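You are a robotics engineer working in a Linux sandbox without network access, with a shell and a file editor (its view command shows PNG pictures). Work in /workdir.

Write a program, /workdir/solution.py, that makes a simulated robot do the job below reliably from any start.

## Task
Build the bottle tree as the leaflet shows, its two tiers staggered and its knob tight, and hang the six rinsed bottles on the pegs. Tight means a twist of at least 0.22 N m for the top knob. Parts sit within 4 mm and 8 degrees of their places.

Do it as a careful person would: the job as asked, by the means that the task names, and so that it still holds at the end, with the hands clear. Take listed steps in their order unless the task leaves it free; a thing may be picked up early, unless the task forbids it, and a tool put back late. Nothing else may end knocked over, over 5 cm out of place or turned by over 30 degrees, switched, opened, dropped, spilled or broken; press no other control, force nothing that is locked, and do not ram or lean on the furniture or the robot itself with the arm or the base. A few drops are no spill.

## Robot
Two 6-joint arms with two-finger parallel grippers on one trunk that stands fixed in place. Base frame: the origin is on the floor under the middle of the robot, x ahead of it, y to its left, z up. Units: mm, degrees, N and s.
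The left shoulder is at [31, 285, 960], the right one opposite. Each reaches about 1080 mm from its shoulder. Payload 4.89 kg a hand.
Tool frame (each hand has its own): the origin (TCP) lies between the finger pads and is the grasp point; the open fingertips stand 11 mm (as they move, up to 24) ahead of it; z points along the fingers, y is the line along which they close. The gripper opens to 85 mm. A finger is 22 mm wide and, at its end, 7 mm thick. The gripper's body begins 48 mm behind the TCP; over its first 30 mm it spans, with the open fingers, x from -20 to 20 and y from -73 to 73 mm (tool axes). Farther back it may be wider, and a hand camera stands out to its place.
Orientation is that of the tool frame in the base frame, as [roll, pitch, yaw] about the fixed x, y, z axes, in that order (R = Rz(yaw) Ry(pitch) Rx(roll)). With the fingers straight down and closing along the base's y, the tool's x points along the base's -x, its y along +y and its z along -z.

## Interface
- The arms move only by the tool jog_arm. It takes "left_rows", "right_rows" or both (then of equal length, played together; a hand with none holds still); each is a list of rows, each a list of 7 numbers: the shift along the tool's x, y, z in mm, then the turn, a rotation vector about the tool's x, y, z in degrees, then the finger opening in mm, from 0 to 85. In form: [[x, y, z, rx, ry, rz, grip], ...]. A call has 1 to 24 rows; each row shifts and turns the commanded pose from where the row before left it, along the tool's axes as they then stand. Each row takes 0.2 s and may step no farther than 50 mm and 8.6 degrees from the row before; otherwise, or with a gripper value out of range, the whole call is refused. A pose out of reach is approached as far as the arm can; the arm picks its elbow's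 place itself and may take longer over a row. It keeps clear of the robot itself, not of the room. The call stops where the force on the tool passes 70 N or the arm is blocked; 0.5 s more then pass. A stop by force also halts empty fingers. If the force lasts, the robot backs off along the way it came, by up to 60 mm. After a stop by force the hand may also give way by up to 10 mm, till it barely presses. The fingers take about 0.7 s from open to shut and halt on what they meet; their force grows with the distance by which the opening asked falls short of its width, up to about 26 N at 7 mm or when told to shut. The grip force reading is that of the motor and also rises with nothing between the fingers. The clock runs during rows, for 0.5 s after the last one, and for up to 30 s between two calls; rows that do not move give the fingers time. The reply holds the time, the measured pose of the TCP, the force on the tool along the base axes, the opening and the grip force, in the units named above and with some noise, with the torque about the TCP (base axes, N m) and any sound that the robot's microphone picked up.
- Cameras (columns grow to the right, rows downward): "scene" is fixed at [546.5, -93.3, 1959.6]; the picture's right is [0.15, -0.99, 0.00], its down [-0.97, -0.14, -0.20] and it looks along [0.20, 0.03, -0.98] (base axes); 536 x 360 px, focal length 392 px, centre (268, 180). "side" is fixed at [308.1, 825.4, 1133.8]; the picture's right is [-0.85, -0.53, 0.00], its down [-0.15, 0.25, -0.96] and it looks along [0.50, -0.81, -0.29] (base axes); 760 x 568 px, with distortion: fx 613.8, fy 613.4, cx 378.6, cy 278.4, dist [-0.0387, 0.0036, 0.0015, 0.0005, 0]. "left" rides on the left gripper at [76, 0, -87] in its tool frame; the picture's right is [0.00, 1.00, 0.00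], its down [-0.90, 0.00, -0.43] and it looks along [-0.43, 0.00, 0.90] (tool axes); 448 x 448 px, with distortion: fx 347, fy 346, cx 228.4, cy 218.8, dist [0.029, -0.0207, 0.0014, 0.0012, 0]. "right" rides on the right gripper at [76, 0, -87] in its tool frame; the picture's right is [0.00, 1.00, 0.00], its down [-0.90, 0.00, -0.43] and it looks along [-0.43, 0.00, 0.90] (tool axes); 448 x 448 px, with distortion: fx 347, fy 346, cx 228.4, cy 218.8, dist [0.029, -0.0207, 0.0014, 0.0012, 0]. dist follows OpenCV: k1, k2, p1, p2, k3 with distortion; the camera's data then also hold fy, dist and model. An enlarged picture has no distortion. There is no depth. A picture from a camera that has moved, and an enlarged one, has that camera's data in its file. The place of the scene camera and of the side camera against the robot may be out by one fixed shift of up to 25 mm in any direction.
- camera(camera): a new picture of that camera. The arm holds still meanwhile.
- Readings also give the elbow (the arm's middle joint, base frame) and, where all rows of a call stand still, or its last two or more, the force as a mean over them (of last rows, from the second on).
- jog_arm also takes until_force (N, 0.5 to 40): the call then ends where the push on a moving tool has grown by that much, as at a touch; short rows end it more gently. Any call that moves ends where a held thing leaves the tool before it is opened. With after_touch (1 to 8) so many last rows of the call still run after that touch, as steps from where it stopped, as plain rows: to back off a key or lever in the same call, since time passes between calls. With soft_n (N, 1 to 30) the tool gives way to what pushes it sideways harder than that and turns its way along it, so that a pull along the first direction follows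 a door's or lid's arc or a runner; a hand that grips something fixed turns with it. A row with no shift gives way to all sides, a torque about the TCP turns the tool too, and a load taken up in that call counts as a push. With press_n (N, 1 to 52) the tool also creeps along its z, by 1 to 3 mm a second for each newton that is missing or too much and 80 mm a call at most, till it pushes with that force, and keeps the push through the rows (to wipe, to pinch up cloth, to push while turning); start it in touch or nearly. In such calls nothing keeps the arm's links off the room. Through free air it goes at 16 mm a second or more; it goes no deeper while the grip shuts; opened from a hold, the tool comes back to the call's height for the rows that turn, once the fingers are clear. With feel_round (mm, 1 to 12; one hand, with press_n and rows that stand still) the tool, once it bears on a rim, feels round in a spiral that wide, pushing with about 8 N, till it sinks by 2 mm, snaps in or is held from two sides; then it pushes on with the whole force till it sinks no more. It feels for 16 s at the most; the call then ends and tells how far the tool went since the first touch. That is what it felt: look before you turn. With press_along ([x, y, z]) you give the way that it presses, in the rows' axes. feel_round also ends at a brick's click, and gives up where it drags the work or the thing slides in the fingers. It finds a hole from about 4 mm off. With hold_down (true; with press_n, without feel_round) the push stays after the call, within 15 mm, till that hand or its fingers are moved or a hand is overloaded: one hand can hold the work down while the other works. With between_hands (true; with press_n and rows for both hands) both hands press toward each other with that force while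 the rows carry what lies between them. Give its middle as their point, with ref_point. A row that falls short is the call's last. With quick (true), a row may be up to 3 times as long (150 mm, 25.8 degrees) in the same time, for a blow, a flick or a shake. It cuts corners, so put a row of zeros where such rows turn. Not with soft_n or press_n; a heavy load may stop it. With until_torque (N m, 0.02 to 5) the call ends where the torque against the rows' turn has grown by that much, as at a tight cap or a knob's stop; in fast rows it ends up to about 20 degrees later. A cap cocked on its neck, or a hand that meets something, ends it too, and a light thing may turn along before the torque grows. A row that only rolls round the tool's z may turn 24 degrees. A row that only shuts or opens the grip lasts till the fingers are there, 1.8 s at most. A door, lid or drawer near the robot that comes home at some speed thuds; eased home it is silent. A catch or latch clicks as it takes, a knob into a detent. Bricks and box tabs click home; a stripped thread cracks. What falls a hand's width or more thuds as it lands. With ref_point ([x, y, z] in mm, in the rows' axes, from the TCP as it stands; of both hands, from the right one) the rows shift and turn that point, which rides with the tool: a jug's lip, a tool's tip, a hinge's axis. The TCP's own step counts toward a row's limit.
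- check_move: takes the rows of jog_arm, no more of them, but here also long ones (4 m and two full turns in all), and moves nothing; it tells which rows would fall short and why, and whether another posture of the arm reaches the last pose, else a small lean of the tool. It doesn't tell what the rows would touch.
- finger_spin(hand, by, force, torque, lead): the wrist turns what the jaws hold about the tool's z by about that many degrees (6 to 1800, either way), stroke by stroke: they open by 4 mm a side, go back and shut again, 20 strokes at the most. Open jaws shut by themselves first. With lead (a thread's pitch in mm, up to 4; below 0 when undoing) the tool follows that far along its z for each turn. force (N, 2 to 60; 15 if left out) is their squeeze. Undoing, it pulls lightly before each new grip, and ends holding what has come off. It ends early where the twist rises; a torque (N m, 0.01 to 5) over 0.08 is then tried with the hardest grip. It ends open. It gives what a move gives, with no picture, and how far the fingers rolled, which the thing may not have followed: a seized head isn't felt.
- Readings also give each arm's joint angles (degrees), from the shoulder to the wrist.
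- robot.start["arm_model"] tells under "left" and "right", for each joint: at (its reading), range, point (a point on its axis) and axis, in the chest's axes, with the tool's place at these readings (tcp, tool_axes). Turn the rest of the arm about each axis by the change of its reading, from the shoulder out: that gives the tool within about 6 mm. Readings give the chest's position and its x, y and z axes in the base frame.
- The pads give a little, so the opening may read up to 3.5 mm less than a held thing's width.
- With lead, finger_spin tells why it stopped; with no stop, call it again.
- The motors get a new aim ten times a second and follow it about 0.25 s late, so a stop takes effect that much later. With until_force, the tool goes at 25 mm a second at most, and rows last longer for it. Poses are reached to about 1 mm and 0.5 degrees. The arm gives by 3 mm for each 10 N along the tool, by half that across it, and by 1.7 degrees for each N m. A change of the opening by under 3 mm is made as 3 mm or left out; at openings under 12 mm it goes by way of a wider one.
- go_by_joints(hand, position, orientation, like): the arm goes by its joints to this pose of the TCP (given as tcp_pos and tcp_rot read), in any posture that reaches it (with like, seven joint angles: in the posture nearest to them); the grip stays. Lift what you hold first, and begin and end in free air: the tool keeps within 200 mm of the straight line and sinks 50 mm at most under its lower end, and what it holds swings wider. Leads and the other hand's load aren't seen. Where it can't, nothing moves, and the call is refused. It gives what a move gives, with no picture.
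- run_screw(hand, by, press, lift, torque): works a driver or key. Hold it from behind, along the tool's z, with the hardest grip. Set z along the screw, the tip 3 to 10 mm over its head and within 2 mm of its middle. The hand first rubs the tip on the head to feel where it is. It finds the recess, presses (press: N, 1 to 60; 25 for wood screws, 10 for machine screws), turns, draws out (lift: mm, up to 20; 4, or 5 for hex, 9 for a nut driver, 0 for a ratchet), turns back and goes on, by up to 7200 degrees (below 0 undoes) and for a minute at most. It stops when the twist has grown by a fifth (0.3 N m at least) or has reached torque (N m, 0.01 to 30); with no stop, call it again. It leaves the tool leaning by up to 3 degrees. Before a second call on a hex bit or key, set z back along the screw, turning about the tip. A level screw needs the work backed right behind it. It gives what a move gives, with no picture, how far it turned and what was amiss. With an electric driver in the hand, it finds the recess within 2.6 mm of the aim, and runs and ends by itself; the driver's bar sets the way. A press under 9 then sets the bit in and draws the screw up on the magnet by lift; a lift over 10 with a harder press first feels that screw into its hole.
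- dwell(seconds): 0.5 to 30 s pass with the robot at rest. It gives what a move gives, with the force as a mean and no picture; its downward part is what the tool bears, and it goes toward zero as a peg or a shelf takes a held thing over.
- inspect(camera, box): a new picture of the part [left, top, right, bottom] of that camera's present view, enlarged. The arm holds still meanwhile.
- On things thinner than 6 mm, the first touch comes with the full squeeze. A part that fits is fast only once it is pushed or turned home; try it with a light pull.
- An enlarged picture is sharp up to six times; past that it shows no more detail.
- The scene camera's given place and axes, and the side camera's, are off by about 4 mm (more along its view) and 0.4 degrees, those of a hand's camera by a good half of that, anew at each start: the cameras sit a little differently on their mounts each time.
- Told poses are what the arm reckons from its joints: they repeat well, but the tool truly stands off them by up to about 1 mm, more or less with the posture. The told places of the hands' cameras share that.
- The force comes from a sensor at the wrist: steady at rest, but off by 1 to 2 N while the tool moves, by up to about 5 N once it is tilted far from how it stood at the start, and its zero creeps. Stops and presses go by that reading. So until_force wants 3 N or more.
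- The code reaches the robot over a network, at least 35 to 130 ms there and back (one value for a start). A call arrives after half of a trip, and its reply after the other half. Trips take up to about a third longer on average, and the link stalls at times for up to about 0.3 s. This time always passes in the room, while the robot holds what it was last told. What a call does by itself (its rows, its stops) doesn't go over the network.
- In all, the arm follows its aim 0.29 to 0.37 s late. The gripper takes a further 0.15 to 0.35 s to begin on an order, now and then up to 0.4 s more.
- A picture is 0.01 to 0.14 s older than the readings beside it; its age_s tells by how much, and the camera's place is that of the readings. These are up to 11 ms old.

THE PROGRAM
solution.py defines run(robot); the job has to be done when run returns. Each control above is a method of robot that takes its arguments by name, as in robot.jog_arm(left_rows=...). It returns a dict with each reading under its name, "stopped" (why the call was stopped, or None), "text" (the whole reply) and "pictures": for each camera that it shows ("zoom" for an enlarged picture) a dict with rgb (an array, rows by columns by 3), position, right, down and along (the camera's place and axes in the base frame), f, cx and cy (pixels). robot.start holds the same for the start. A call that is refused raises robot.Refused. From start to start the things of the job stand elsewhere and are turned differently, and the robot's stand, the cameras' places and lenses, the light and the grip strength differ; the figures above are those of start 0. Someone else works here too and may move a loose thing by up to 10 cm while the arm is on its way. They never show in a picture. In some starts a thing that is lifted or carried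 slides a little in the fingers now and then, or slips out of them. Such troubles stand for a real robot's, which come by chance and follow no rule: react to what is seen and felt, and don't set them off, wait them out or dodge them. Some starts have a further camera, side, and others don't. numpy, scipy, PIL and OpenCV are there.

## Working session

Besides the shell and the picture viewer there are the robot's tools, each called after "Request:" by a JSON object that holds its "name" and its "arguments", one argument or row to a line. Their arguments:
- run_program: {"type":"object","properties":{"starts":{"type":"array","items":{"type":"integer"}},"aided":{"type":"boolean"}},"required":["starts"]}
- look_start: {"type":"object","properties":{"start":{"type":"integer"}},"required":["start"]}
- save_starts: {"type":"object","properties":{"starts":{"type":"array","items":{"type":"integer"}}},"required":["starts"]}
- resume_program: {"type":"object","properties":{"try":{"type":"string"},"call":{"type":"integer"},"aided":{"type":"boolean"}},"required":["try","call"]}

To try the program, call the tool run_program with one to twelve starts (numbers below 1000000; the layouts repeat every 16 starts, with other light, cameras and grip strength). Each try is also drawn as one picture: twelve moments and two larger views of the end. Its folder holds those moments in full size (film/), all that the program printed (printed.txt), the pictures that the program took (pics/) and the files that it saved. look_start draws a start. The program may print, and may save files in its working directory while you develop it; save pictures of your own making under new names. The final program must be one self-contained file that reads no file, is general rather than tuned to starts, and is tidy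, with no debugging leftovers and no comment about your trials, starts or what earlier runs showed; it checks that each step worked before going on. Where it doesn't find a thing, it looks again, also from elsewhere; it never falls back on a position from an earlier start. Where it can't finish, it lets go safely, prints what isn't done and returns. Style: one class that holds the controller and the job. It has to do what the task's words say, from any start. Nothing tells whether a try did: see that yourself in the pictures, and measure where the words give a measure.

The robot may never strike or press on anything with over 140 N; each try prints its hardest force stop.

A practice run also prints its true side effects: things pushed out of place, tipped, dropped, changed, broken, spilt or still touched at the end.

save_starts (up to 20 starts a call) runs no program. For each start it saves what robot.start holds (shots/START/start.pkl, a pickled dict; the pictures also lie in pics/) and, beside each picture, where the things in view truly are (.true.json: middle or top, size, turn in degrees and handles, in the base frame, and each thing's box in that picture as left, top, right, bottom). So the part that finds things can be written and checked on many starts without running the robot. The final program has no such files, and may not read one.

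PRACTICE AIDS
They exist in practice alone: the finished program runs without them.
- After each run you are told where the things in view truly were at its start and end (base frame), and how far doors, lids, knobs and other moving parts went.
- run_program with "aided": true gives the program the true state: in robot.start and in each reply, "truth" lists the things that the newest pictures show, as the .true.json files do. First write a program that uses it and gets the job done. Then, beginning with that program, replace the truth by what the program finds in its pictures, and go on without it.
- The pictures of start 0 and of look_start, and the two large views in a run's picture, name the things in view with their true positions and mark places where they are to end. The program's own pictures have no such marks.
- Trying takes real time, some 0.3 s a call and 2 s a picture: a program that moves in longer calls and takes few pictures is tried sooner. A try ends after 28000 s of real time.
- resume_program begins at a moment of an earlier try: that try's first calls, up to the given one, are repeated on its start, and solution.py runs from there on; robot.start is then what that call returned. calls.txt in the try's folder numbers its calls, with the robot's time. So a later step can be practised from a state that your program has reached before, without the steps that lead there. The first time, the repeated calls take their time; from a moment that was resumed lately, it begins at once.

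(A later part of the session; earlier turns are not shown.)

Request:
{"name": "run_program", "arguments": {
  "starts": [93,109],
  "aided": true
}}

```text
start 93: the program ran to its end; ended at 762 s after 560 calls; force stops 0; side effects: none; picture: runs/024_start93/film.png
truly, at the start (base frame, mm): bottle tree base middle [820.0, 45.0, 834.0], turned -85.0 degrees; spacer sleeve middle [641.0, 48.0, 760.0], turned -176.0 degrees; peg tier middle [975.0, 381.0, 789.0], turned -3.0 degrees; small wine bottle middle [739.0, 467.0, 773.0], turned -84.0 degrees; small wine bottle middle [748.0, 380.0, 773.0], turned -84.0 degrees; small wine bottle middle [756.0, 292.0, 773.0], turned -84.0 degrees; spacer sleeve middle [642.0, -71.0, 760.0], turned 0.0 degrees; peg tier middle [935.0, -244.0, 789.0], turned -90.0 degrees; small wine bottle middle [732.0, -200.0, 773.0], turned -92.0 degrees; small wine bottle middle [729.0, -288.0, 773.0], turned -92.0 degrees; small wine bottle middle [726.0, -376.0, 773.0], turned -92.0 degrees; top knob middle [1016.0, 91.0, 756.0], turned 64.0 degrees; bottle cradle middle [710.0, 374.0, 746.0], turned -84.0 degrees; bottle cradle middle [691.0, -289.0, 746.0], turned -92.0 degrees
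truly, at the end (base frame, mm): bottle tree base middle [820.0, 45.0, 834.0], turned -86.0 degrees; spacer sleeve middle [819.0, 45.0, 782.0], turned 174.0 degrees; peg tier middle [821.0, 22.0, 851.0], turned -85.0 degrees; small wine bottle middle [810.0, 154.0, 986.0], turned 155.0 degrees; small wine bottle middle [911.0, 109.0, 909.0], turned 120.0 degrees; small wine bottle middle [719.0, 93.0, 909.0], turned -110.0 degrees; spacer sleeve middle [819.0, 44.0, 858.0], turned 8.0 degrees; peg tier middle [841.0, 35.0, 927.0], turned -25.0 degrees; small wine bottle middle [729.0, -19.0, 985.0], turned -91.0 degrees; small wine bottle middle [921.0, -2.0, 985.0], turned 83.0 degrees; small wine bottle middle [828.0, -66.0, 909.0], turned 85.0 degrees; top knob middle [820.0, 45.0, 930.0], turned 72.0 degrees; bottle cradle middle [692.0, -287.0, 746.0], turned -91.0 degrees; bottle cradle middle [710.0, 374.0, 746.0], turned -84.0 degrees
aside True
The sleeve is on.
The tier is on.
The sleeve is on.
The tier is on.
The knob is tight.
Bottle 1 hangs.
Bottle 2 hangs.
Bottle 3 hangs.
Bottle 4 hangs.
Bottle 5 hangs.
Bottle 6 hangs.
The bottle tree is built and holds the six bottles.
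real 1951 cpu 53

start 109: the program ran to its end; ended at 730 s after 550 calls; force stops 0; side effects: none; picture: runs/024_start109/film.png
truly, at the start (base frame, mm): bottle tree base middle [820.0, 45.0, 834.0], turned -85.0 degrees; spacer sleeve middle [641.0, 48.0, 760.0], turned -176.0 degrees; peg tier middle [975.0, 381.0, 789.0], turned -3.0 degrees; small wine bottle middle [739.0, 467.0, 773.0], turned -84.0 degrees; small wine bottle middle [748.0, 380.0, 773.0], turned -84.0 degrees; small wine bottle middle [756.0, 292.0, 773.0], turned -84.0 degrees; spacer sleeve middle [642.0, -71.0, 760.0], turned 0.0 degrees; peg tier middle [935.0, -244.0, 789.0], turned -90.0 degrees; small wine bottle middle [732.0, -200.0, 773.0], turned -92.0 degrees; small wine bottle middle [729.0, -288.0, 773.0], turned -92.0 degrees; small wine bottle middle [726.0, -376.0, 773.0], turned -92.0 degrees; top knob middle [1016.0, 91.0, 756.0], turned 64.0 degrees; bottle cradle middle [710.0, 374.0, 746.0], turned -84.0 degrees; bottle cradle middle [691.0, -289.0, 746.0], turned -92.0 degrees
truly, at the end (base frame, mm): bottle tree base middle [820.0, 45.0, 834.0], turned -85.0 degrees; spacer sleeve middle [819.0, 45.0, 782.0], turned 175.0 degrees; peg tier middle [821.0, 21.0, 851.0], turned -86.0 degrees; small wine bottle middle [813.0, 156.0, 985.0], turned 152.0 degrees; small wine bottle middle [912.0, 107.0, 909.0], turned 118.0 degrees; small wine bottle middle [719.0, 94.0, 909.0], turned -110.0 degrees; spacer sleeve middle [820.0, 46.0, 858.0], turned 7.0 degrees; peg tier middle [841.0, 34.0, 927.0], turned -26.0 degrees; small wine bottle middle [727.0, -17.0, 985.0], turned -79.0 degrees; small wine bottle middle [920.0, -5.0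, 985.0], turned 80.0 degrees; small wine bottle middle [828.0, -66.0, 909.0], turned 77.0 degrees; top knob middle [820.0, 45.0, 930.0], turned 79.0 degrees; bottle cradle middle [691.0, -289.0, 746.0], turned -92.0 degrees; bottle cradle middle [710.0, 374.0, 746.0], turned -84.0 degrees
sleeve: the knob is no longer where it was
The sleeve is on.
The tier is on.
The sleeve is on.
The tier is on.
The knob is tight.
Bottle 1 hangs.
Bottle 2 hangs.
Bottle 3 hangs.
Bottle 4 hangs.
Bottle 5 hangs.
Bottle 6 hangs.
The bottle tree is built and holds the six bottles.
real 1940 cpu 54
```

```bash
cd /workdir; ls runs | tail -4; grep -n -i -E "knob|plan|seize|let_go" runs/024_start109/moves.txt | head -40; echo; grep -n -i -E "knob|plan|let_go|release" runs/024_start93/moves.txt | head -30
```

```text
023_start68
023_start69
024_start109
024_start93
33:  identify knob by scene of 14 score 1.13 at (1016.0 91.1 765.5) tilt 0 err (-0.0 0.1 1.0) truetilt 0
63:  plan knob left cost 25 grasp (-0.0 0.0 26.0) lean 50
64:132 91.9 l travel<seize<seize 9 (737.2 204.1 1064.7) F (-1.6 0.0 1.0) M [0.06, -0.06, 0.1] g 58.4  
65:133 94.5 l travel<seize<seize 9 (987.2 124.4 807.3) F (-1.5 0.2 1.3) M [0.08, -0.02, 0.07] g 58.4  
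66:  fit11 seize knob seen 109 sup 0.00 at (1016.0 91.1 740.5) moved (0.0 -0.0 0.0 0.0 -0.0 0.0) err (-48.0 -16.9 1.0)
71:  identify knob by scene of 14 score 1.14 at (1064.1 108.3 765.5) tilt 0 err (0.1 0.3 1.0) truetilt 0
72:  plan sleeve right cost 31 grasp (0.0 0.0 25.0) lean 50
73:148 105.0 r travel<seize<seize 9 (486.4 -70.3 954.4) F (1.2 -2.7 -4.7) M [0.48, -0.33, 0.27] g 58.4  
74:149 106.9 r travel<seize<seize 6 (601.0 25.8 803.5) F (0.4 -2.6 -5.9) M [0.53, -0.51, 0.22] g 58.4  
75:  fit14 seize sleeve seen 128 sup 0.96 at (642.3 49.2 740.3) moved (0.6 1.5 -0.1 -0.1 0.2 -0.5) err (1.3 1.2 0.3)
76:151 107.8 r line<settle<seize 1 (602.8 27.2 804.7) F (0.5 -2.5 -5.4) M [0.49, -0.46, 0.2] g 58.4  
77:152 108.7 r line<settle<seize 1 (601.5 27.3 803.6) F (-0.2 -2.9 -5.8) M [0.56, -0.56, 0.2] g 58.4  
78:153 111.8 r line<seize<seize 7 (643.1 48.5 765.6) F (0.5 -2.4 -4.9) M [0.46, -0.41, 0.21] g 58.4  
79:154 112.7 r line<settle<seize 1 (642.0 49.7 764.7) F (0.6 -2.9 -4.9) M [0.51, -0.42, 0.26] g 58.4  
80:155 113.5 r line<settle<seize 1 (643.2 49.6 765.9) F (0.7 -2.5 -5.6) M [0.51, -0.46, 0.22] g 58.4  
81:156 115.6 r grip<seize<seize 1 (643.0 48.6 765.8) F (1.0 -2.8 -5.0) M [0.5, -0.36, 0.26] g 39.7  
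99:  plan tier left cost 6 grasp (77.7 -0.0 69.5) lean 38
100:178 148.4 l travel<seize<seize 15 (889.4 285.9 857.5) F (-2.7 0.9 -0.7) M [-0.07, -0.29, -0.25] g 40.3  
101:  fit17 seize tier seen 117 sup 0.95 at (951.9 382.7 740.2) moved (0.4 0.4 -0.2 0.0 -0.0 -0.1) err (-0.1 0.5 0.2) yaw -0.1
102:180 149.4 l line<settle<seize 1 (889.4 287.3 857.0) F (-2.8 0.4 -0.5) M [-0.03, -0.3, -0.22] g 40.3  
103:181 152.5 l line<seize<seize 6 (908.4 317.5 809.7) F (-2.8 0.3 -0.7) M [-0.01, -0.31, -0.19] g 40.3  
104:182 153.4 l line<settle<seize 1 (909.5 317.4 809.7) F (-3.0 0.7 -0.5) M [-0.06, -0.33, -0.24] g 40.3  
105:183 155.4 l grip<seize<seize 1 (909.6 317.6 810.0) F (-3.1 0.7 -0.6) M [-0.07, -0.34, -0.29] g 13.1  
120:  plan sleeve left cost 30 grasp (-0.0 0.0 25.0) lean 45
121:202 182.9 l travel<seize<seize 9 (493.4 48.8 957.9) F (-1.3 0.3 1.0) M [0.01, -0.03, 0.02] g 57.9  
122:203 184.8 l travel<seize<seize 6 (607.4 -48.8 808.6) F (-1.8 0.5 1.1) M [0.0, -0.06, 0.03] g 57.9  
123:  fit20 seize sleeve seen 129 sup 1.00 at (644.6 -71.6 740.1) moved (1.6 -0.5 -0.1 0.1 0.1 -0.4) err (2.6 -0.6 0.1)
124:205 185.7 l line<settle<seize 1 (609.6 -47.7 807.0) F (-1.6 0.7 0.3) M [-0.06, -0.11, 0.03] g 57.9  
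125:206 186.6 l line<settle<seize 1 (608.6 -48.8 808.3) F (-1.4 0.5 0.3) M [-0.05, -0.11, 0.02] g 57.9  
126:207 189.7 l line<seize<seize 7 (645.0 -71.9 764.9) F (-1.9 0.2 -0.1) M [-0.04, -0.16, 0.08] g 57.9  
127:208 191.6 l grip<seize<seize 1 (644.9 -71.8 764.9) F (-1.9 0.0 0.2) M [-0.01, -0.17, 0.09] g 39.7  
145:  plan tier right cost 5 grasp (77.7 -0.0 69.5) lean 38
146:230 218.4 r travel<seize<seize 3 (573.8 -283.8 1159.6) F (0.9 -2.4 -4.8) M [0.53, -0.24, 0.18] g 40.3  
147:231 222.1 r travel<seize<seize 11 (836.0 -165.0 857.0) F (0.6 -2.7 -1.5) M [0.21, -0.05, 0.13] g 40.3  
148:  fit23 seize tier seen 102 sup 0.96 at (935.1 -221.3 740.2) moved (-0.0 -0.8 -0.1 -0.0 -0.0 -0.2) err (0.1 -0.3 0.2) yaw -0.1
149:233 223.2 r line<settle<seize 1 (836.1 -163.7 856.9) F (-0.4 -3.3 -0.7) M [0.32, -0.11, 0.24] g 40.3  
150:234 226.3 r line<seize<seize 6 (867.4 -182.0 809.9) F (-0.2 -2.6 -1.0) M [0.23, -0.1, 0.17] g 40.3  
151:235 228.6 r grip<seize<seize 1 (867.3 -181.0 809.3) F (0.0 -2.4 -0.6) M [0.18, 0.01, 0.12] g 13.1  
165:  plan knob left cost 45 grasp (-0.0 0.0 26.0) lean 50
166:253 254.6 l travel<seize<seize 21 (1024.7 128.8 809.0) F (-2.4 0.8 1.1) M [-0.02, -0.08, 0.04] g 58.4  

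33:  identify knob by scene of 14 score 1.14 at (1016.2 92.0 766.2) tilt 0 err (0.2 1.0 1.7) truetilt 0
64:  plan knob left cost 25 grasp (-0.0 0.0 26.0) lean 50
67:  fit11 seize knob seen 109 sup 0.98 at (1016.3 91.1 741.3) moved (0.1 -0.9 0.1 -0.1 -0.1 -0.4) err (0.3 0.1 1.8)
74:148 104.7 l travel<let_go<set_aside 6 (874.5 138.7 937.7) F (0.7 2.6 -3.9) M [-0.53, -0.15, -0.29] g 39.2  
75:149 106.8 l travel<let_go<set_aside 7 (740.7 146.1 897.8) F (1.4 5.3 -0.7) M [-0.49, 0.15, -0.54] g 39.2  
76:150 108.4 l travel<let_go<set_aside 4 (671.5 158.6 787.2) F (1.4 4.6 -0.8) M [-0.4, 0.15, -0.48] g 39.2  
77:151 110.5 l line<let_go<set_aside 7 (671.7 158.8 767.4) F (1.8 5.0 0.7) M [-0.46, 0.09, -0.55] g 39.6  stopped in row 7 (left hand): the force on the tool changed by as much as was asked; the commanded pose now lies on the row's line, as far along as the tool got
78:152 112.0 l grip<release<let_go 1 (671.7 158.8 767.3) F (1.4 4.8 -0.3) M [-0.44, 0.15, -0.51] g 58.0  
79:153 113.4 l line<release<let_go 3 (625.8 159.4 805.7) F (1.5 4.9 -0.7) M [-0.44, 0.12, -0.53] g 58.0  
81:  plan sleeve right cost 31 grasp (0.0 0.0 25.0) lean 50
100:174 150.5 r grip<release<put 1 (820.7 45.7 788.9) F (0.6 0.1 0.8) M [-0.06, 0.15, -0.02] g 54.0  
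101:175 152.1 r line<release<put 4 (778.7 31.5 826.6) F (0.6 0.2 0.5) M [-0.04, 0.12, -0.06] g 54.0  
106:  plan tier left cost 6 grasp (77.7 -0.0 69.5) lean 38
123:202 188.9 l grip<release<put 1 (749.9 77.8 871.5) F (1.0 2.9 -1.5) M [-0.39, 0.02, -0.27] g 27.2  
124:203 190.5 l line<release<put 4 (716.2 93.9 917.9) F (1.3 2.8 -2.3) M [-0.4, -0.02, -0.3] g 27.2  
129:  plan sleeve left cost 31 grasp (-0.0 0.0 25.0) lean 45
149:233 227.1 l grip<release<put 1 (823.0 42.2 861.7) F (0.6 3.8 -1.7) M [-0.46, -0.05, -0.38] g 54.0  
150:234 228.7 l line<release<put 4 (786.3 60.7 904.8) F (0.5 3.8 -2.1) M [-0.49, -0.11, -0.36] g 54.0  
154:  plan tier right cost 5 grasp (77.7 -0.0 69.5) lean 38
177:265 266.1 r grip<release<put 1 (755.2 -1.6 946.9) F (-0.2 -0.6 0.5) M [0.01, 0.02, 0.02] g 27.2  
178:266 267.7 r line<release<put 4 (722.8 -24.6 989.7) F (0.1 -0.8 -0.3) M [0.09, 0.01, 0.02] g 27.2  
181:  plan knob right cost 14 grasp (-0.0 0.0 26.0) lean 50
184:  fit25 seize knob seen 109 sup 1.00 at (670.7 159.3 741.3) moved (-1.1 0.6 0.3 0.1 -0.1 -0.9) err (-0.3 0.3 1.8)
192:  fit26 measure_hold knob seen 95 sup 0.96 at (820.7 45.3 940.3) moved (0.0 0.0 -0.4 0.0 -1.3 -0.0) err (-0.3 0.3 0.8)
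200:291 299.8 r grip<release<put 1 (819.9 44.1 948.4) F (0.7 -0.1 1.8) M [-0.03, 0.26, -0.03] g 54.0  
201:292 301.3 r line<release<put 4 (775.6 40.2 988.0) F (1.0 0.7 0.7) M [-0.08, 0.18, -0.11] g 54.0  
204:  fit27 in_place knob seen 114 sup 0.97 at (819.7 45.0 924.9) moved (-0.4 -0.2 1.4 -0.5 -0.2 -0.4) err (-0.3 0.0 2.4)
205:298 309.1 l travel<tighten<fasten 3 (559.3 260.1 1158.7) F (0.2 2.9 -2.2) M [-0.47, -0.13, -0.22] g 54.0   [('base', -85.0), ('knob', 87.0)]
206:299 313.6 l travel<tighten<fasten 18 (820.5 45.0 986.2) F (-0.1 0.3 -0.2) M [-0.06, -0.04, 0.01] g 54.0   [('base', -85.0), ('knob', 87.0)]
207:300 314.6 l line<settle<tighten 1 (819.1 45.6 984.2) F (0.3 0.2 -0.5) M [-0.05, 0.03, 0.0] g 54.0   [('base', -85.0), ('knob', 87.0)]
```

View /workdir/runs/024_start109/film.png

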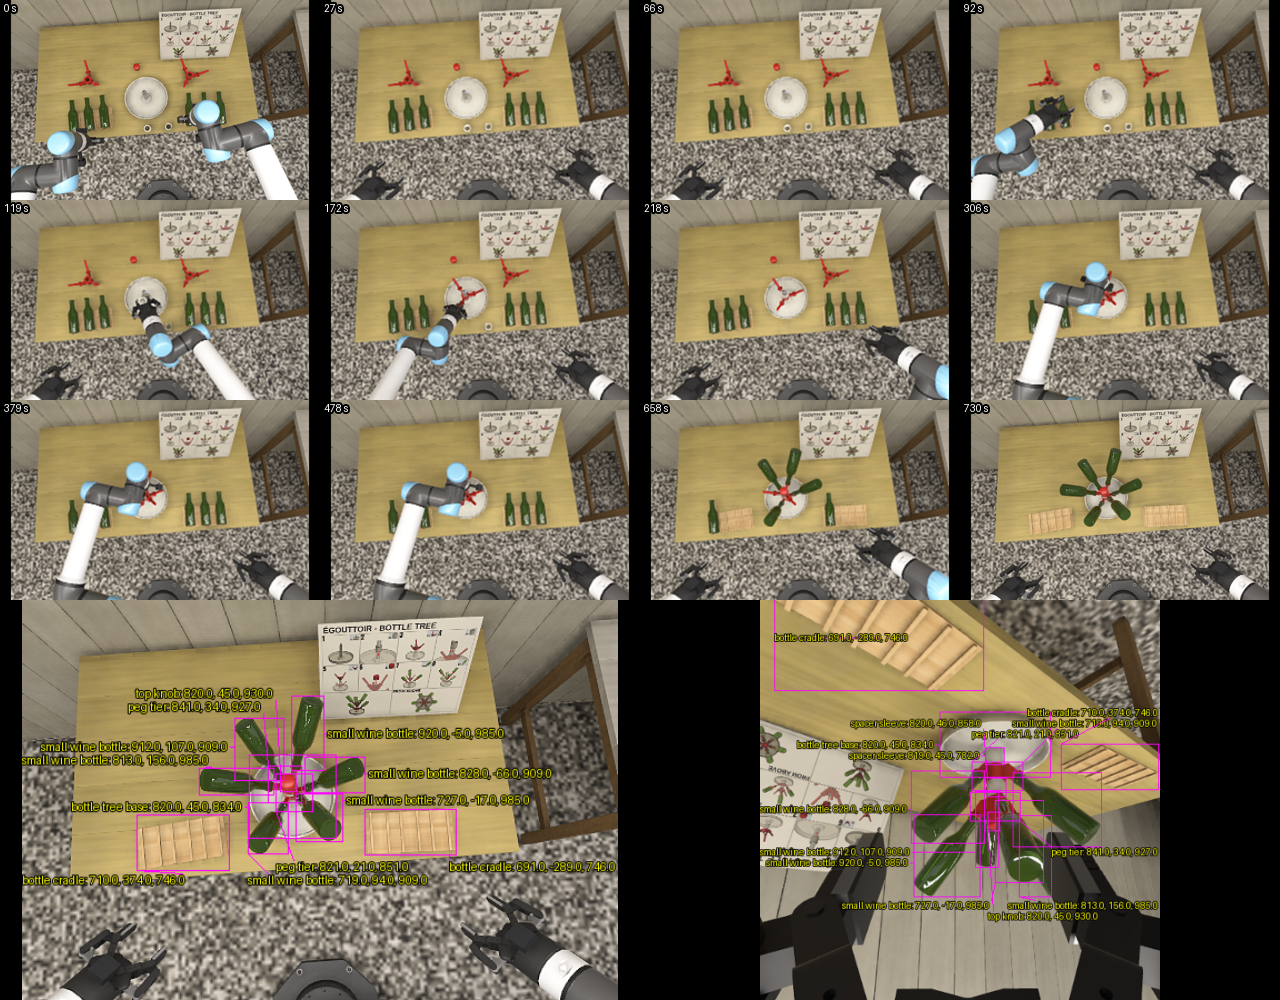

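```bash
cd /workdir; python3 -m pyflakes dev/main.py 2>&1 | head; awk 'length>115{print FILENAME": "FNR": "length}' dev/main.py; grep -n "#" dev/main.py | grep -v -- "-----"; grep -n -i -E "truth|open\(|pickle|debug|start [0-9]|trial|\.json|import os" dev/main.py; python3 - <<'E'
import ast,re,collections
src=open('dev/main.py').read(); t=ast.parse(src)
names=[n.name for n in ast.walk(t) if isinstance(n,ast.FunctionDef)]
for n in t.body:
    if isinstance(n,ast.Assign):
        names+=[x.id for tg in n.targets for x in ast.walk(tg) if isinstance(x,ast.Name)]
    if isinstance(n,(ast.Import,ast.ImportFrom)): names+=[(a.asname or a.name) for a in n.names]
print('unused:',[n for n in names if len(re.findall(r'\b'+n+r'\b',src))<2])
for f in ast.walk(t):
    if isinstance(f,ast.FunctionDef):
        st={x.id for x in ast.walk(f) if isinstance(x,ast.Name) and isinstance(x.ctx,ast.Store)}|{a.arg for a in f.args.args}
        ld={x.id for x in ast.walk(f) if isinstance(x,ast.Name) and isinstance(x.ctx,ast.Load)}
        u=st-ld-{'_','self'}
        if u: print(f.name,u)
print([n.name for n in ast.walk(t) if isinstance(n,ast.ClassDef)])
E
cp dev/main.py dev/main_v11.py; cp dev/main.py solution.py; python3 -c "import solution"; md5sum solution.py
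```

```text
python3.13: No module named pyflakes
31:FLAT, FREE = (6, 6, 0.3, 0.1, 0.1, 8), (4, 4, 8, 20, 20, 10)  # spreads of a thing at rest in a fit
33:TIGHT_TWISTS = (0.48, 0.35, 0.33, 0.31, 0.29)  # N m: the first felt once, or the second twice, and so on
391:        # Glass fades out towards its outline and has bright spots: its outermost tint counts.
550:        self.layout = []  # the loose things as they lay at first
551:        self.bumps = []  # rods where a finger has met something
677:                # A load is carried no higher than it needs to be, and away from the table's front.
872:            # Upside down, the knob has nearly the same outline as upright.
1328:                    # The hand swings back after such a stop, which may undo the knob a little.
1334:            # A hand that gives way circles round the true axis.
unused: ['__init__']
['BottleTree']
63625c9d5415c0eef667ae90ecaf80fd  solution.py
```

Request:
{"name": "run_program", "arguments": {
  "starts": [70,71,72,73,74,75,76,77,78,79,80,81]
}}

```text
start 70: the program ran to its end; ended at 837 s after 545 calls; force stops 0; side effects: none; picture: runs/025_start70/film.png
truly, at the start (base frame, mm): bottle tree base middle [886.0, -44.0, 834.0], turned -172.0 degrees; spacer sleeve middle [683.0, 62.0, 760.0], turned -85.0 degrees; peg tier middle [1071.0, 231.0, 789.0], turned 37.0 degrees; small wine bottle middle [759.0, 345.0, 773.0], turned -87.0 degrees; small wine bottle middle [763.0, 257.0, 773.0], turned -87.0 degrees; small wine bottle middle [767.0, 169.0, 773.0], turned -87.0 degrees; spacer sleeve middle [659.0, -126.0, 760.0], turned -167.0 degrees; peg tier middle [942.0, -377.0, 789.0], turned -88.0 degrees; small wine bottle middle [737.0, -249.0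, 773.0], turned -89.0 degrees; small wine bottle middle [738.0, -337.0, 773.0], turned -89.0 degrees; small wine bottle middle [739.0, -425.0, 773.0], turned -89.0 degrees; top knob middle [653.0, -39.0, 756.0], turned -119.0 degrees; bottle cradle middle [700.0, -340.0, 746.0], turned -89.0 degrees; bottle cradle middle [725.0, 253.0, 746.0], turned -87.0 degrees
truly, at the end (base frame, mm): bottle tree base middle [867.0, -50.0, 834.0], turned -170.0 degrees; spacer sleeve middle [867.0, -50.0, 782.0], turned -103.0 degrees; peg tier middle [890.0, -47.0, 927.0], turned 10.0 degrees; small wine bottle middle [905.0, 54.0, 909.0], turned 97.0 degrees; small wine bottle middle [757.0, -71.0, 909.0], turned 45.0 degrees; small wine bottle middle [796.0, 34.0, 985.0], turned 116.0 degrees; spacer sleeve middle [867.0, -50.0, 858.0], turned -172.0 degrees; peg tier middle [882.0, -69.0, 851.0], turned -50.0 degrees; small wine bottle middle [829.0, -155.0, 985.0], turned 31.0 degrees; small wine bottle middle [939.0, -136.0, 909.0], turned 54.0 degrees; small wine bottle middle [977.0, -32.0, 985.0], turned 117.0 degrees; top knob middle [867.0, -50.0, 930.0], turned -118.0 degrees; bottle cradle middle [700.0, -340.0, 746.0], turned -89.0 degrees
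The views of the base disagree, so it is measured again.
The base is drawn within reach.
The sleeve is on.
The tier is on.
The sleeve is on.
The tier is on.
The knob is tight.
Bottle 1 hangs.
Bottle 2 hangs.
Bottle 3 hangs.
Bottle 4 hangs.
Bottle 5 hangs.
Bottle 6 hangs.
The bottle tree is built and holds the six bottles.

start 71: the program ran to its end; ended at 712 s after 486 calls; force stops 0; side effects: none; picture: runs/025_start71/film.png
truly, at the start (base frame, mm): bottle tree base middle [873.0, -34.0, 834.0], turned -95.0 degrees; spacer sleeve middle [674.0, 36.0, 760.0], turned 136.0 degrees; peg tier middle [1096.0, 236.0, 789.0], turned 35.0 degrees; small wine bottle middle [780.0, 378.0, 773.0], turned -96.0 degrees; small wine bottle middle [771.0, 290.0, 773.0], turned -96.0 degrees; small wine bottle middle [763.0, 203.0, 773.0], turned -96.0 degrees; spacer sleeve middle [654.0, -182.0, 760.0], turned -46.0 degrees; peg tier middle [935.0, -319.0, 789.0], turned -90.0 degrees; small wine bottle middle [733.0, -279.0, 773.0], turned -89.0 degrees; small wine bottle middle [735.0, -367.0, 773.0], turned -89.0 degrees; small wine bottle middle [736.0, -455.0, 773.0], turned -89.0 degrees; top knob middle [685.0, -94.0, 756.0], turned -94.0 degrees; bottle cradle middle [697.0, -370.0, 746.0], turned -89.0 degrees; bottle cradle middle [733.0, 292.0, 746.0], turned -96.0 degrees
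truly, at the end (base frame, mm): bottle tree base middle [873.0, -34.0, 834.0], turned -96.0 degrees; spacer sleeve middle [873.0, -34.0, 782.0], turned 117.0 degrees; peg tier middle [895.0, -24.0, 927.0], turned 23.0 degrees; small wine bottle middle [784.0, 33.0, 985.0], turned 102.0 degrees; small wine bottle middle [884.0, 78.0, 909.0], turned 121.0 degrees; small wine bottle middle [976.0, 10.0, 985.0], turned 94.0 degrees; spacer sleeve middle [873.0, -34.0, 858.0], turned -20.0 degrees; peg tier middle [892.0, -47.0, 851.0], turned -35.0 degrees; small wine bottle middle [772.0, -80.0, 909.0], turned -82.0 degrees; small wine bottle middle [964.0, -98.0, 909.0], turned 135.0 degrees; small wine bottle middle [860.0, -144.0, 985.0], turned 24.0 degrees; top knob middle [873.0, -34.0, 930.0], turned -86.0 degrees; bottle cradle middle [697.0, -368.0, 746.0], turned -89.0 degrees
The sleeve is on.
The tier is on.
The sleeve is on.
The tier is on.
The knob is tight.
Bottle 1 hangs.
Bottle 2 hangs.
Bottle 3 hangs.
Bottle 4 hangs.
Bottle 5 hangs.
Bottle 6 hangs.
The bottle tree is built and holds the six bottles.

start 72: the program ran to its end; ended at 822 s after 535 calls; force stops 0; side effects: none; picture: runs/025_start72/film.png
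truly, at the start (base frame, mm): bottle tree base middle [878.0, -39.0, 834.0], turned -173.0 degrees; spacer sleeve middle [689.0, 75.0, 760.0], turned -41.0 degrees; peg tier middle [1077.0, 239.0, 789.0], turned -17.0 degrees; small wine bottle middle [740.0, 382.0, 773.0], turned -78.0 degrees; small wine bottle middle [758.0, 296.0, 773.0], turned -78.0 degrees; small wine bottle middle [776.0, 210.0, 773.0], turned -78.0 degrees; spacer sleeve middle [665.0, -220.0, 760.0], turned 97.0 degrees; peg tier middle [991.0, -332.0, 789.0], turned -163.0 degrees; small wine bottle middle [754.0, -307.0, 773.0], turned -92.0 degrees; small wine bottle middle [751.0, -395.0, 773.0], turned -92.0 degrees; small wine bottle middle [747.0, -483.0, 773.0], turned -92.0 degrees; top knob middle [692.0, -29.0, 756.0], turned 35.0 degrees; bottle cradle middle [721.0, 286.0, 746.0], turned -78.0 degrees; bottle cradle middle [712.0, -396.0, 746.0], turned -92.0 degrees
truly, at the end (base frame, mm): bottle tree base middle [860.0, -39.0, 834.0], turned -173.0 degrees; spacer sleeve middle [860.0, -39.0, 782.0], turned -56.0 degrees; peg tier middle [884.0, -36.0, 927.0], turned 7.0 degrees; small wine bottle middle [904.0, 64.0, 909.0], turned 100.0 degrees; small wine bottle middle [749.0, -52.0, 909.0], turned 44.0 degrees; small wine bottle middle [794.0, 50.0, 985.0], turned 90.0 degrees; spacer sleeve middle [860.0, -39.0, 858.0], turned 130.0 degrees; peg tier middle [837.0, -41.0, 851.0], turned -173.0 degrees; small wine bottle middle [817.0, -142.0, 985.0], turned 38.0 degrees; small wine bottle middle [927.0, -128.0, 909.0], turned 51.0 degrees; small wine bottle middle [971.0, -25.0, 985.0], turned 115.0 degrees; top knob middle [860.0, -39.0, 930.0], turned 5.0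 degrees; bottle cradle middle [712.0, -396.0, 746.0], turned -92.0 degrees; bottle cradle middle [721.0, 287.0, 746.0], turned -78.0 degrees
The base is drawn within reach.
The sleeve is on.
The tier is on.
The sleeve is on.
The tier is on.
The knob is tight.
Bottle 1 hangs.
Bottle 2 hangs.
Bottle 3 hangs.
Bottle 4 hangs.
Bottle 5 hangs.
Bottle 6 hangs.
The bottle tree is built and holds the six bottles.

start 73: the program ran to its end; ended at 712 s after 483 calls; force stops 0; side effects: none; picture: runs/025_start73/film.png
truly, at the start (base frame, mm): bottle tree base middle [849.0, -66.0, 834.0], turned 1.0 degrees; spacer sleeve middle [666.0, 74.0, 760.0], turned -31.0 degrees; peg tier middle [1056.0, 240.0, 789.0], turned 21.0 degrees; small wine bottle middle [766.0, 376.0, 773.0], turned -89.0 degrees; small wine bottle middle [767.0, 288.0, 773.0], turned -89.0 degrees; small wine bottle middle [769.0, 200.0, 773.0], turned -89.0 degrees; spacer sleeve middle [666.0, -166.0, 760.0], turned -74.0 degrees; peg tier middle [960.0, -374.0, 789.0], turned 2.0 degrees; small wine bottle middle [729.0, -259.0, 773.0], turned -86.0 degrees; small wine bottle middle [735.0, -346.0, 773.0], turned -86.0 degrees; small wine bottle middle [741.0, -434.0, 773.0], turned -86.0 degrees; top knob middle [662.0, -55.0, 756.0], turned -79.0 degrees; bottle cradle middle [697.0, -351.0, 746.0], turned -86.0 degrees; bottle cradle middle [730.0, 286.0, 746.0], turned -89.0 degrees
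truly, at the end (base frame, mm): bottle tree base middle [849.0, -66.0, 834.0], turned 1.0 degrees; spacer sleeve middle [849.0, -67.0, 782.0], turned -44.0 degrees; peg tier middle [860.0, -46.0, 851.0], turned 61.0 degrees; small wine bottle middle [903.0, 31.0, 909.0], turned 92.0 degrees; small wine bottle middle [738.0, -69.0, 909.0], turned 38.0 degrees; small wine bottle middle [791.0, 28.0, 985.0], turned 85.0 degrees; spacer sleeve middle [849.0, -67.0, 858.0], turned -28.0 degrees; peg tier middle [837.0, -47.0, 927.0], turned 121.0 degrees; small wine bottle middle [796.0, -165.0, 985.0], turned -6.0 degrees; small wine bottle middle [907.0, -162.0, 909.0], turned 45.0 degrees; small wine bottle middle [961.0, -64.0, 985.0], turned 107.0 degrees; top knob middle [849.0, -66.0, 930.0], turned -98.0 degrees; bottle cradle middle [697.0, -350.0, 746.0], turned -86.0 degrees; bottle cradle middle [730.0, 286.0, 746.0], turned -89.0 degrees
The sleeve is on.
The tier is on.
The sleeve is on.
The tier is on.
knob: the knob is no longer where it was
The knob is tight.
Bottle 1 hangs.
Bottle 2 hangs.
Bottle 3 hangs.
Bottle 4 hangs.
Bottle 5 hangs.
Bottle 6 hangs.
The bottle tree is built and holds the six bottles.

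start 74: the program ran to its end; ended at 792 s after 540 calls; force stops 0; side effects: none; picture: runs/025_start74/film.png
truly, at the start (base frame, mm): bottle tree base middle [866.0, -6.0, 834.0], turned -92.0 degrees; spacer sleeve middle [660.0, 85.0, 760.0], turned 152.0 degrees; peg tier middle [1132.0, 193.0, 789.0], turned -20.0 degrees; small wine bottle middle [726.0, 421.0, 773.0], turned -90.0 degrees; small wine bottle middle [725.0, 333.0, 773.0], turned -90.0 degrees; small wine bottle middle [725.0, 245.0, 773.0], turned -90.0 degrees; spacer sleeve middle [700.0, -155.0, 760.0], turned 88.0 degrees; peg tier middle [935.0, -294.0, 789.0], turned -90.0 degrees; small wine bottle middle [730.0, -235.0, 773.0], turned -89.0 degrees; small wine bottle middle [732.0, -323.0, 773.0], turned -89.0 degrees; small wine bottle middle [733.0, -411.0, 773.0], turned -89.0 degrees; top knob middle [698.0, -51.0, 756.0], turned -86.0 degrees; bottle cradle middle [694.0, -326.0, 746.0], turned -89.0 degrees; bottle cradle middle [687.0, 331.0, 746.0], turned -90.0 degrees
truly, at the end (base frame, mm): bottle tree base middle [866.0, -6.0, 834.0], turned -92.0 degrees; spacer sleeve middle [866.0, -6.0, 782.0], turned 129.0 degrees; peg tier middle [865.0, -30.0, 927.0], turned -92.0 degrees; small wine bottle middle [772.0, 53.0, 985.0], turned -44.0 degrees; small wine bottle middle [870.0, 105.0, 909.0], turned 125.0 degrees; small wine bottle middle [965.0, 45.0, 985.0], turned 102.0 degrees; spacer sleeve middle [866.0, -6.0, 858.0], turned 119.0 degrees; peg tier middle [886.0, -19.0, 851.0], turned -32.0 degrees; small wine bottle middle [767.0, -58.0, 909.0], turned -86.0 degrees; small wine bottle middle [960.0, -66.0, 909.0], turned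 134.0 degrees; small wine bottle middle [862.0, -118.0, 985.0], turned 29.0 degrees; top knob middle [866.0, -6.0, 930.0], turned -75.0 degrees; bottle cradle middle [688.0, 332.0, 746.0], turned -90.0 degrees; bottle cradle middle [694.0, -326.0, 746.0], turned -89.0 degrees
The sleeve is on.
The tier is on.
The sleeve is on.
The tier is on.
The knob is tight.
Bottle 1 hangs.
Bottle 2 hangs.
Bottle 3 hangs.
bottle: stopped in row 4 (left hand): the held thing left the tool; the commanded pose is now the measured one
Bottle 4 hangs.
Bottle 5 hangs.
Bottle 6 hangs.
The bottle tree is built and holds the six bottles.

start 75: the program ran to its end; ended at 776 s after 499 calls; force stops 0; side effects: none; picture: runs/025_start75/film.png
truly, at the start (base frame, mm): bottle tree base middle [901.0, -58.0, 834.0], turned -78.0 degrees; spacer sleeve middle [705.0, 76.0, 760.0], turned -87.0 degrees; peg tier middle [1008.0, 239.0, 789.0], turned -149.0 degrees; small wine bottle middle [738.0, 372.0, 773.0], turned -91.0 degrees; small wine bottle middle [737.0, 284.0, 773.0], turned -91.0 degrees; small wine bottle middle [736.0, 196.0, 773.0], turned -91.0 degrees; spacer sleeve middle [714.0, -188.0, 760.0], turned 90.0 degrees; peg tier middle [935.0, -344.0, 789.0], turned -90.0 degrees; small wine bottle middle [750.0, -296.0, 773.0], turned -94.0 degrees; small wine bottle middle [744.0, -383.0, 773.0], turned -94.0 degrees; small wine bottle middle [737.0, -471.0, 773.0], turned -94.0 degrees; top knob middle [709.0, -65.0, 756.0], turned -57.0 degrees; bottle cradle middle [706.0, -383.0, 746.0], turned -94.0 degrees; bottle cradle middle [699.0, 282.0, 746.0], turned -91.0 degrees
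truly, at the end (base frame, mm): bottle tree base middle [901.0, -58.0, 834.0], turned -78.0 degrees; spacer sleeve middle [900.0, -58.0, 782.0], turned -103.0 degrees; peg tier middle [879.0, -51.0, 851.0], turned 161.0 degrees; small wine bottle middle [985.0, 15.0, 909.0], turned 68.0 degrees; small wine bottle middle [880.0, 51.0, 985.0], turned 168.0 degrees; small wine bottle middle [796.0, -23.0, 909.0], turned -63.0 degrees; spacer sleeve middle [900.0, -58.0, 858.0], turned 101.0 degrees; peg tier middle [923.0, -66.0, 927.0], turned -19.0 degrees; small wine bottle middle [1007.0, -94.0, 985.0], turned 95.0 degrees; small wine bottle middle [923.0, -168.0, 909.0], turned 80.0 degrees; small wine bottle middle [817.0, -132.0, 985.0], turned 78.0 degrees; top knob middle [901.0, -58.0, 930.0], turned -74.0 degrees; bottle cradle middle [699.0, 283.0, 746.0], turned -91.0 degrees; bottle cradle middle [706.0, -383.0, 746.0], turned -94.0 degrees
The sleeve is on.
The tier is on.
The sleeve is on.
The tier is on.
The knob is tight.
Bottle 1 hangs.
Bottle 2 hangs.
Bottle 3 hangs.
Bottle 4 hangs.
Bottle 5 hangs.
Bottle 6 hangs.
The bottle tree is built and holds the six bottles.

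start 76: the program ran to its end; ended at 846 s after 703 calls; force stops 0; side effects: none; picture: runs/025_start76/film.png
truly, at the start (base frame, mm): bottle tree base middle [881.0, 55.0, 834.0], turned -99.0 degrees; spacer sleeve middle [666.0, 181.0, 760.0], turned -92.0 degrees; peg tier middle [1024.0, 370.0, 789.0], turned 38.0 degrees; small wine bottle middle [784.0, 456.0, 773.0], turned -96.0 degrees; small wine bottle middle [774.0, 369.0, 773.0], turned -96.0 degrees; small wine bottle middle [765.0, 281.0, 773.0], turned -96.0 degrees; spacer sleeve middle [669.0, -66.0, 760.0], turned 153.0 degrees; peg tier middle [951.0, -204.0, 789.0], turned -178.0 degrees; small wine bottle middle [726.0, -195.0, 773.0], turned -86.0 degrees; small wine bottle middle [732.0, -283.0, 773.0], turned -86.0 degrees; small wine bottle middle [738.0, -371.0, 773.0], turned -86.0 degrees; top knob middle [648.0, 33.0, 756.0], turned 173.0 degrees; bottle cradle middle [736.0, 370.0, 746.0], turned -96.0 degrees; bottle cradle middle [694.0, -288.0, 746.0], turned -86.0 degrees
truly, at the end (base frame, mm): bottle tree base middle [881.0, 55.0, 834.0], turned -99.0 degrees; spacer sleeve middle [880.0, 55.0, 782.0], turned -97.0 degrees; peg tier middle [903.0, 64.0, 927.0], turned 21.0 degrees; small wine bottle middle [794.0, 125.0, 985.0], turned -144.0 degrees; small wine bottle middle [985.0, 95.0, 985.0], turned 103.0 degrees; small wine bottle middle [899.0, 164.0, 909.0], turned 114.0 degrees; spacer sleeve middle [881.0, 55.0, 858.0], turned 7.0 degrees; peg tier middle [859.0, 46.0, 851.0], turned -159.0 degrees; small wine bottle middle [777.0, 15.0, 909.0], turned -96.0 degrees; small wine bottle middle [967.0, -16.0, 909.0], turned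 132.0 degrees; small wine bottle middle [863.0, -55.0, 985.0], turned 27.0 degrees; top knob middle [881.0, 55.0, 930.0], turned 163.0 degrees; bottle cradle middle [694.0, -288.0, 746.0], turned -86.0 degrees
sleeve: stopped in row 7 (left hand): the held thing left the tool; the commanded pose is now the measured one
sleeve: the sleeve is no longer where it was
sleeve: the sleeve is no longer where it was
The sleeve is on.
The tier is on.
The sleeve is on.
The tier is on.
The knob is tight.
Bottle 1 hangs.
Bottle 2 hangs.
Bottle 3 hangs.
Bottle 4 hangs.
Bottle 5 hangs.
Bottle 6 hangs.
The bottle tree is built and holds the six bottles.

start 77: the program ran to its end; ended at 676 s after 465 calls; force stops 0; side effects: none; picture: runs/025_start77/film.png
truly, at the start (base frame, mm): bottle tree base middle [820.0, 45.0, 834.0], turned -85.0 degrees; spacer sleeve middle [641.0, 48.0, 760.0], turned -176.0 degrees; peg tier middle [975.0, 381.0, 789.0], turned -3.0 degrees; small wine bottle middle [739.0, 467.0, 773.0], turned -84.0 degrees; small wine bottle middle [748.0, 380.0, 773.0], turned -84.0 degrees; small wine bottle middle [756.0, 292.0, 773.0], turned -84.0 degrees; spacer sleeve middle [642.0, -71.0, 760.0], turned 0.0 degrees; peg tier middle [935.0, -244.0, 789.0], turned -90.0 degrees; small wine bottle middle [732.0, -200.0, 773.0], turned -92.0 degrees; small wine bottle middle [729.0, -288.0, 773.0], turned -92.0 degrees; small wine bottle middle [726.0, -376.0, 773.0], turned -92.0 degrees; top knob middle [1016.0, 91.0, 756.0], turned 64.0 degrees; bottle cradle middle [691.0, -289.0, 746.0], turned -92.0 degrees; bottle cradle middle [710.0, 374.0, 746.0], turned -84.0 degrees
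truly, at the end (base frame, mm): bottle tree base middle [820.0, 45.0, 834.0], turned -85.0 degrees; spacer sleeve middle [819.0, 45.0, 782.0], turned 176.0 degrees; peg tier middle [821.0, 22.0, 851.0], turned -85.0 degrees; small wine bottle middle [810.0, 156.0, 985.0], turned 155.0 degrees; small wine bottle middle [911.0, 109.0, 909.0], turned 117.0 degrees; small wine bottle middle [718.0, 92.0, 909.0], turned -106.0 degrees; spacer sleeve middle [820.0, 45.0, 858.0], turned -2.0 degrees; peg tier middle [841.0, 35.0, 927.0], turned -25.0 degrees; small wine bottle middle [728.0, -19.0, 985.0], turned -94.0 degrees; small wine bottle middle [920.0, -2.0, 985.0], turned 80.0 degrees; small wine bottle middle [829.0, -66.0, 909.0], turned 86.0 degrees; top knob middle [820.0, 45.0, 930.0], turned 100.0 degrees; bottle cradle middle [691.0, -288.0, 746.0], turned -92.0 degrees; bottle cradle middle [710.0, 374.0, 746.0], turned -84.0 degrees
The sleeve is on.
The tier is on.
The sleeve is on.
The tier is on.
The knob is tight.
Bottle 1 hangs.
Bottle 2 hangs.
Bottle 3 hangs.
Bottle 4 hangs.
Bottle 5 hangs.
Bottle 6 hangs.
The bottle tree is built and holds the six bottles.

start 78: the program ran to its end; ended at 745 s after 498 calls; force stops 0; side effects: none; picture: runs/025_start78/film.png
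truly, at the start (base frame, mm): bottle tree base middle [862.0, 2.0, 834.0], turned -87.0 degrees; spacer sleeve middle [655.0, 140.0, 760.0], turned -172.0 degrees; peg tier middle [1035.0, 294.0, 789.0], turned -43.0 degrees; small wine bottle middle [763.0, 440.0, 773.0], turned -88.0 degrees; small wine bottle middle [766.0, 352.0, 773.0], turned -88.0 degrees; small wine bottle middle [769.0, 264.0, 773.0], turned -88.0 degrees; spacer sleeve middle [671.0, -131.0, 760.0], turned -99.0 degrees; peg tier middle [948.0, -264.0, 789.0], turned -95.0 degrees; small wine bottle middle [735.0, -210.0, 773.0], turned -86.0 degrees; small wine bottle middle [742.0, -298.0, 773.0], turned -86.0 degrees; small wine bottle middle [749.0, -385.0, 773.0], turned -86.0 degrees; top knob middle [686.0, -65.0, 756.0], turned -134.0 degrees; bottle cradle middle [704.0, -303.0, 746.0], turned -86.0 degrees; bottle cradle middle [728.0, 349.0, 746.0], turned -88.0 degrees
truly, at the end (base frame, mm): bottle tree base middle [862.0, 2.0, 834.0], turned -87.0 degrees; spacer sleeve middle [862.0, 2.0, 782.0], turned 174.0 degrees; peg tier middle [863.0, -22.0, 851.0], turned -88.0 degrees; small wine bottle middle [857.0, 113.0, 985.0], turned 156.0 degrees; small wine bottle middle [957.0, 60.0, 909.0], turned 61.0 degrees; small wine bottle middle [764.0, 53.0, 909.0], turned -81.0 degrees; spacer sleeve middle [862.0, 1.0, 858.0], turned -38.0 degrees; peg tier middle [883.0, -9.0, 927.0], turned -27.0 degrees; small wine bottle middle [961.0, -49.0, 985.0], turned 88.0 degrees; small wine bottle middle [768.0, -58.0, 985.0], turned -94.0 degrees; small wine bottle middle [866.0, -110.0, 909.0], turned 76.0 degrees; top knob middle [862.0, 2.0, 930.0], turned -119.0 degrees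; bottle cradle middle [704.0, -301.0, 746.0], turned -85.0 degrees; bottle cradle middle [728.0, 349.0, 746.0], turned -88.0 degrees
The sleeve is on.
The tier is on.
The sleeve is on.
The tier is on.
The knob is tight.
Bottle 1 hangs.
Bottle 2 hangs.
Bottle 3 hangs.
Bottle 4 hangs.
Bottle 5 hangs.
Bottle 6 hangs.
The bottle tree is built and holds the six bottles.

start 79: the program ran to its end; ended at 764 s after 530 calls; force stops 0; side effects: none; picture: runs/025_start79/film.png
truly, at the start (base frame, mm): bottle tree base middle [879.0, -50.0, 834.0], turned -92.0 degrees; spacer sleeve middle [671.0, -10.0, 760.0], turned 56.0 degrees; peg tier middle [999.0, 253.0, 789.0], turned 116.0 degrees; small wine bottle middle [728.0, 324.0, 773.0], turned -88.0 degrees; small wine bottle middle [731.0, 236.0, 773.0], turned -88.0 degrees; small wine bottle middle [734.0, 148.0, 773.0], turned -88.0 degrees; spacer sleeve middle [695.0, -123.0, 760.0], turned -90.0 degrees; peg tier middle [969.0, -351.0, 789.0], turned -12.0 degrees; small wine bottle middle [728.0, -269.0, 773.0], turned -90.0 degrees; small wine bottle middle [727.0, -357.0, 773.0], turned -90.0 degrees; small wine bottle middle [727.0, -445.0, 773.0], turned -90.0 degrees; top knob middle [697.0, -191.0, 756.0], turned -177.0 degrees; bottle cradle middle [689.0, -359.0, 746.0], turned -90.0 degrees; bottle cradle middle [693.0, 232.0, 746.0], turned -88.0 degrees
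truly, at the end (base frame, mm): bottle tree base middle [879.0, -50.0, 834.0], turned -92.0 degrees; spacer sleeve middle [878.0, -50.0, 782.0], turned 34.0 degrees; peg tier middle [859.0, -37.0, 927.0], turned 148.0 degrees; small wine bottle middle [883.0, 61.0, 909.0], turned 125.0 degrees; small wine bottle middle [978.0, 2.0, 985.0], turned 99.0 degrees; small wine bottle middle [785.0, 10.0, 985.0], turned -70.0 degrees; spacer sleeve middle [879.0, -50.0, 858.0], turned -87.0 degrees; peg tier middle [899.0, -62.0, 851.0], turned -32.0 degrees; small wine bottle middle [780.0, -102.0, 909.0], turned -87.0 degrees; small wine bottle middle [974.0, -109.0, 909.0], turned 119.0 degrees; small wine bottle middle [874.0, -161.0, 985.0], turned 36.0 degrees; top knob middle [879.0, -50.0, 930.0], turned 116.0 degrees; bottle cradle middle [689.0, -358.0, 746.0], turned -90.0 degrees; bottle cradle middle [693.0, 232.0, 746.0], turned -88.0 degrees
The sleeve is on.
tier: stopped in row 4 (right hand): the held thing left the tool; the commanded pose is now the measured one
The tier is on.
The sleeve is on.
The tier is on.
The knob is tight.
Bottle 1 hangs.
Bottle 2 hangs.
Bottle 3 hangs.
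Bottle 4 hangs.
Bottle 5 hangs.
Bottle 6 hangs.
The bottle tree is built and holds the six bottles.

start 80: the program ran to its end; ended at 736 s after 492 calls; force stops 0; side effects: none; picture: runs/025_start80/film.png
truly, at the start (base frame, mm): bottle tree base middle [888.0, -59.0, 834.0], turned -86.0 degrees; spacer sleeve middle [680.0, 116.0, 760.0], turned -6.0 degrees; peg tier middle [1047.0, 223.0, 789.0], turned -99.0 degrees; small wine bottle middle [787.0, 395.0, 773.0], turned -89.0 degrees; small wine bottle middle [789.0, 307.0, 773.0], turned -89.0 degrees; small wine bottle middle [790.0, 219.0, 773.0], turned -89.0 degrees; spacer sleeve middle [662.0, -176.0, 760.0], turned 74.0 degrees; peg tier middle [973.0, -341.0, 789.0], turned -97.0 degrees; small wine bottle middle [749.0, -261.0, 773.0], turned -93.0 degrees; small wine bottle middle [745.0, -348.0, 773.0], turned -93.0 degrees; small wine bottle middle [740.0, -436.0, 773.0], turned -93.0 degrees; top knob middle [687.0, -54.0, 756.0], turned -125.0 degrees; bottle cradle middle [707.0, -349.0, 746.0], turned -93.0 degrees; bottle cradle middle [751.0, 304.0, 746.0], turned -89.0 degrees
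truly, at the end (base frame, mm): bottle tree base middle [888.0, -59.0, 834.0], turned -86.0 degrees; spacer sleeve middle [888.0, -58.0, 782.0], turned -13.0 degrees; peg tier middle [890.0, -82.0, 927.0], turned -86.0 degrees; small wine bottle middle [788.0, -10.0, 985.0], turned -69.0 degrees; small wine bottle middle [881.0, 52.0, 909.0], turned 126.0 degrees; small wine bottle middle [981.0, 4.0, 985.0], turned 105.0 degrees; spacer sleeve middle [888.0, -59.0, 858.0], turned 137.0 degrees; peg tier middle [910.0, -70.0, 851.0], turned -26.0 degrees; small wine bottle middle [796.0, -122.0, 909.0], turned -28.0 degrees; small wine bottle middle [989.0, -108.0, 909.0], turned 80.0 degrees; small wine bottle middle [896.0, -170.0, 985.0], turned 40.0 degrees; top knob middle [888.0, -59.0, 930.0], turned -154.0 degrees; bottle cradle middle [707.0, -349.0, 746.0], turned -93.0 degrees
The sleeve is on.
The tier is on.
The sleeve is on.
The tier is on.
The knob is tight.
Bottle 1 hangs.
Bottle 2 hangs.
Bottle 3 hangs.
Bottle 4 hangs.
Bottle 5 hangs.
Bottle 6 hangs.
The bottle tree is built and holds the six bottles.

start 81: the program ran to its end; ended at 749 s after 504 calls; force stops 0; side effects: none; picture: runs/025_start81/film.png
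truly, at the start (base frame, mm): bottle tree base middle [880.0, -64.0, 834.0], turned -83.0 degrees; spacer sleeve middle [667.0, 99.0, 760.0], turned -128.0 degrees; peg tier middle [1067.0, 205.0, 789.0], turned 97.0 degrees; small wine bottle middle [739.0, 371.0, 773.0], turned -84.0 degrees; small wine bottle middle [748.0, 283.0, 773.0], turned -84.0 degrees; small wine bottle middle [756.0, 196.0, 773.0], turned -84.0 degrees; spacer sleeve middle [661.0, -125.0, 760.0], turned 110.0 degrees; peg tier middle [949.0, -353.0, 789.0], turned -93.0 degrees; small wine bottle middle [753.0, -260.0, 773.0], turned -90.0 degrees; small wine bottle middle [753.0, -348.0, 773.0], turned -90.0 degrees; small wine bottle middle [753.0, -436.0, 773.0], turned -90.0 degrees; top knob middle [652.0, -39.0, 756.0], turned 10.0 degrees; bottle cradle middle [715.0, -350.0, 746.0], turned -90.0 degrees; bottle cradle middle [710.0, 277.0, 746.0], turned -84.0 degrees
truly, at the end (base frame, mm): bottle tree base middle [880.0, -64.0, 834.0], turned -83.0 degrees; spacer sleeve middle [880.0, -64.0, 858.0], turned 179.0 degrees; peg tier middle [899.0, -51.0, 927.0], turned 34.0 degrees; small wine bottle middle [865.0, 46.0, 909.0], turned 144.0 degrees; small wine bottle middle [972.0, -2.0, 985.0], turned 97.0 degrees; small wine bottle middle [779.0, -15.0, 985.0], turned -64.0 degrees; spacer sleeve middle [880.0, -64.0, 782.0], turned 100.0 degrees; peg tier middle [902.0, -73.0, 851.0], turned -23.0 degrees; small wine bottle middle [791.0, -132.0, 909.0], turned -37.0 degrees; small wine bottle middle [983.0, -107.0, 909.0], turned 84.0 degrees; small wine bottle middle [888.0, -175.0, 985.0], turned 50.0 degrees; top knob middle [880.0, -64.0, 930.0], turned -40.0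 degrees; bottle cradle middle [710.0, 277.0, 746.0], turned -85.0 degrees; bottle cradle middle [715.0, -351.0, 746.0], turned -90.0 degrees
The sleeve is on.
The tier is on.
The sleeve is on.
The tier is on.
The knob is tight.
Bottle 1 hangs.
Bottle 2 hangs.
Bottle 3 hangs.
Bottle 4 hangs.
bottle: stopped in row 4 (right hand): the held thing left the tool; the commanded pose is now the measured one
Bottle 5 hangs.
Bottle 6 hangs.
The bottle tree is built and holds the six bottles.
```

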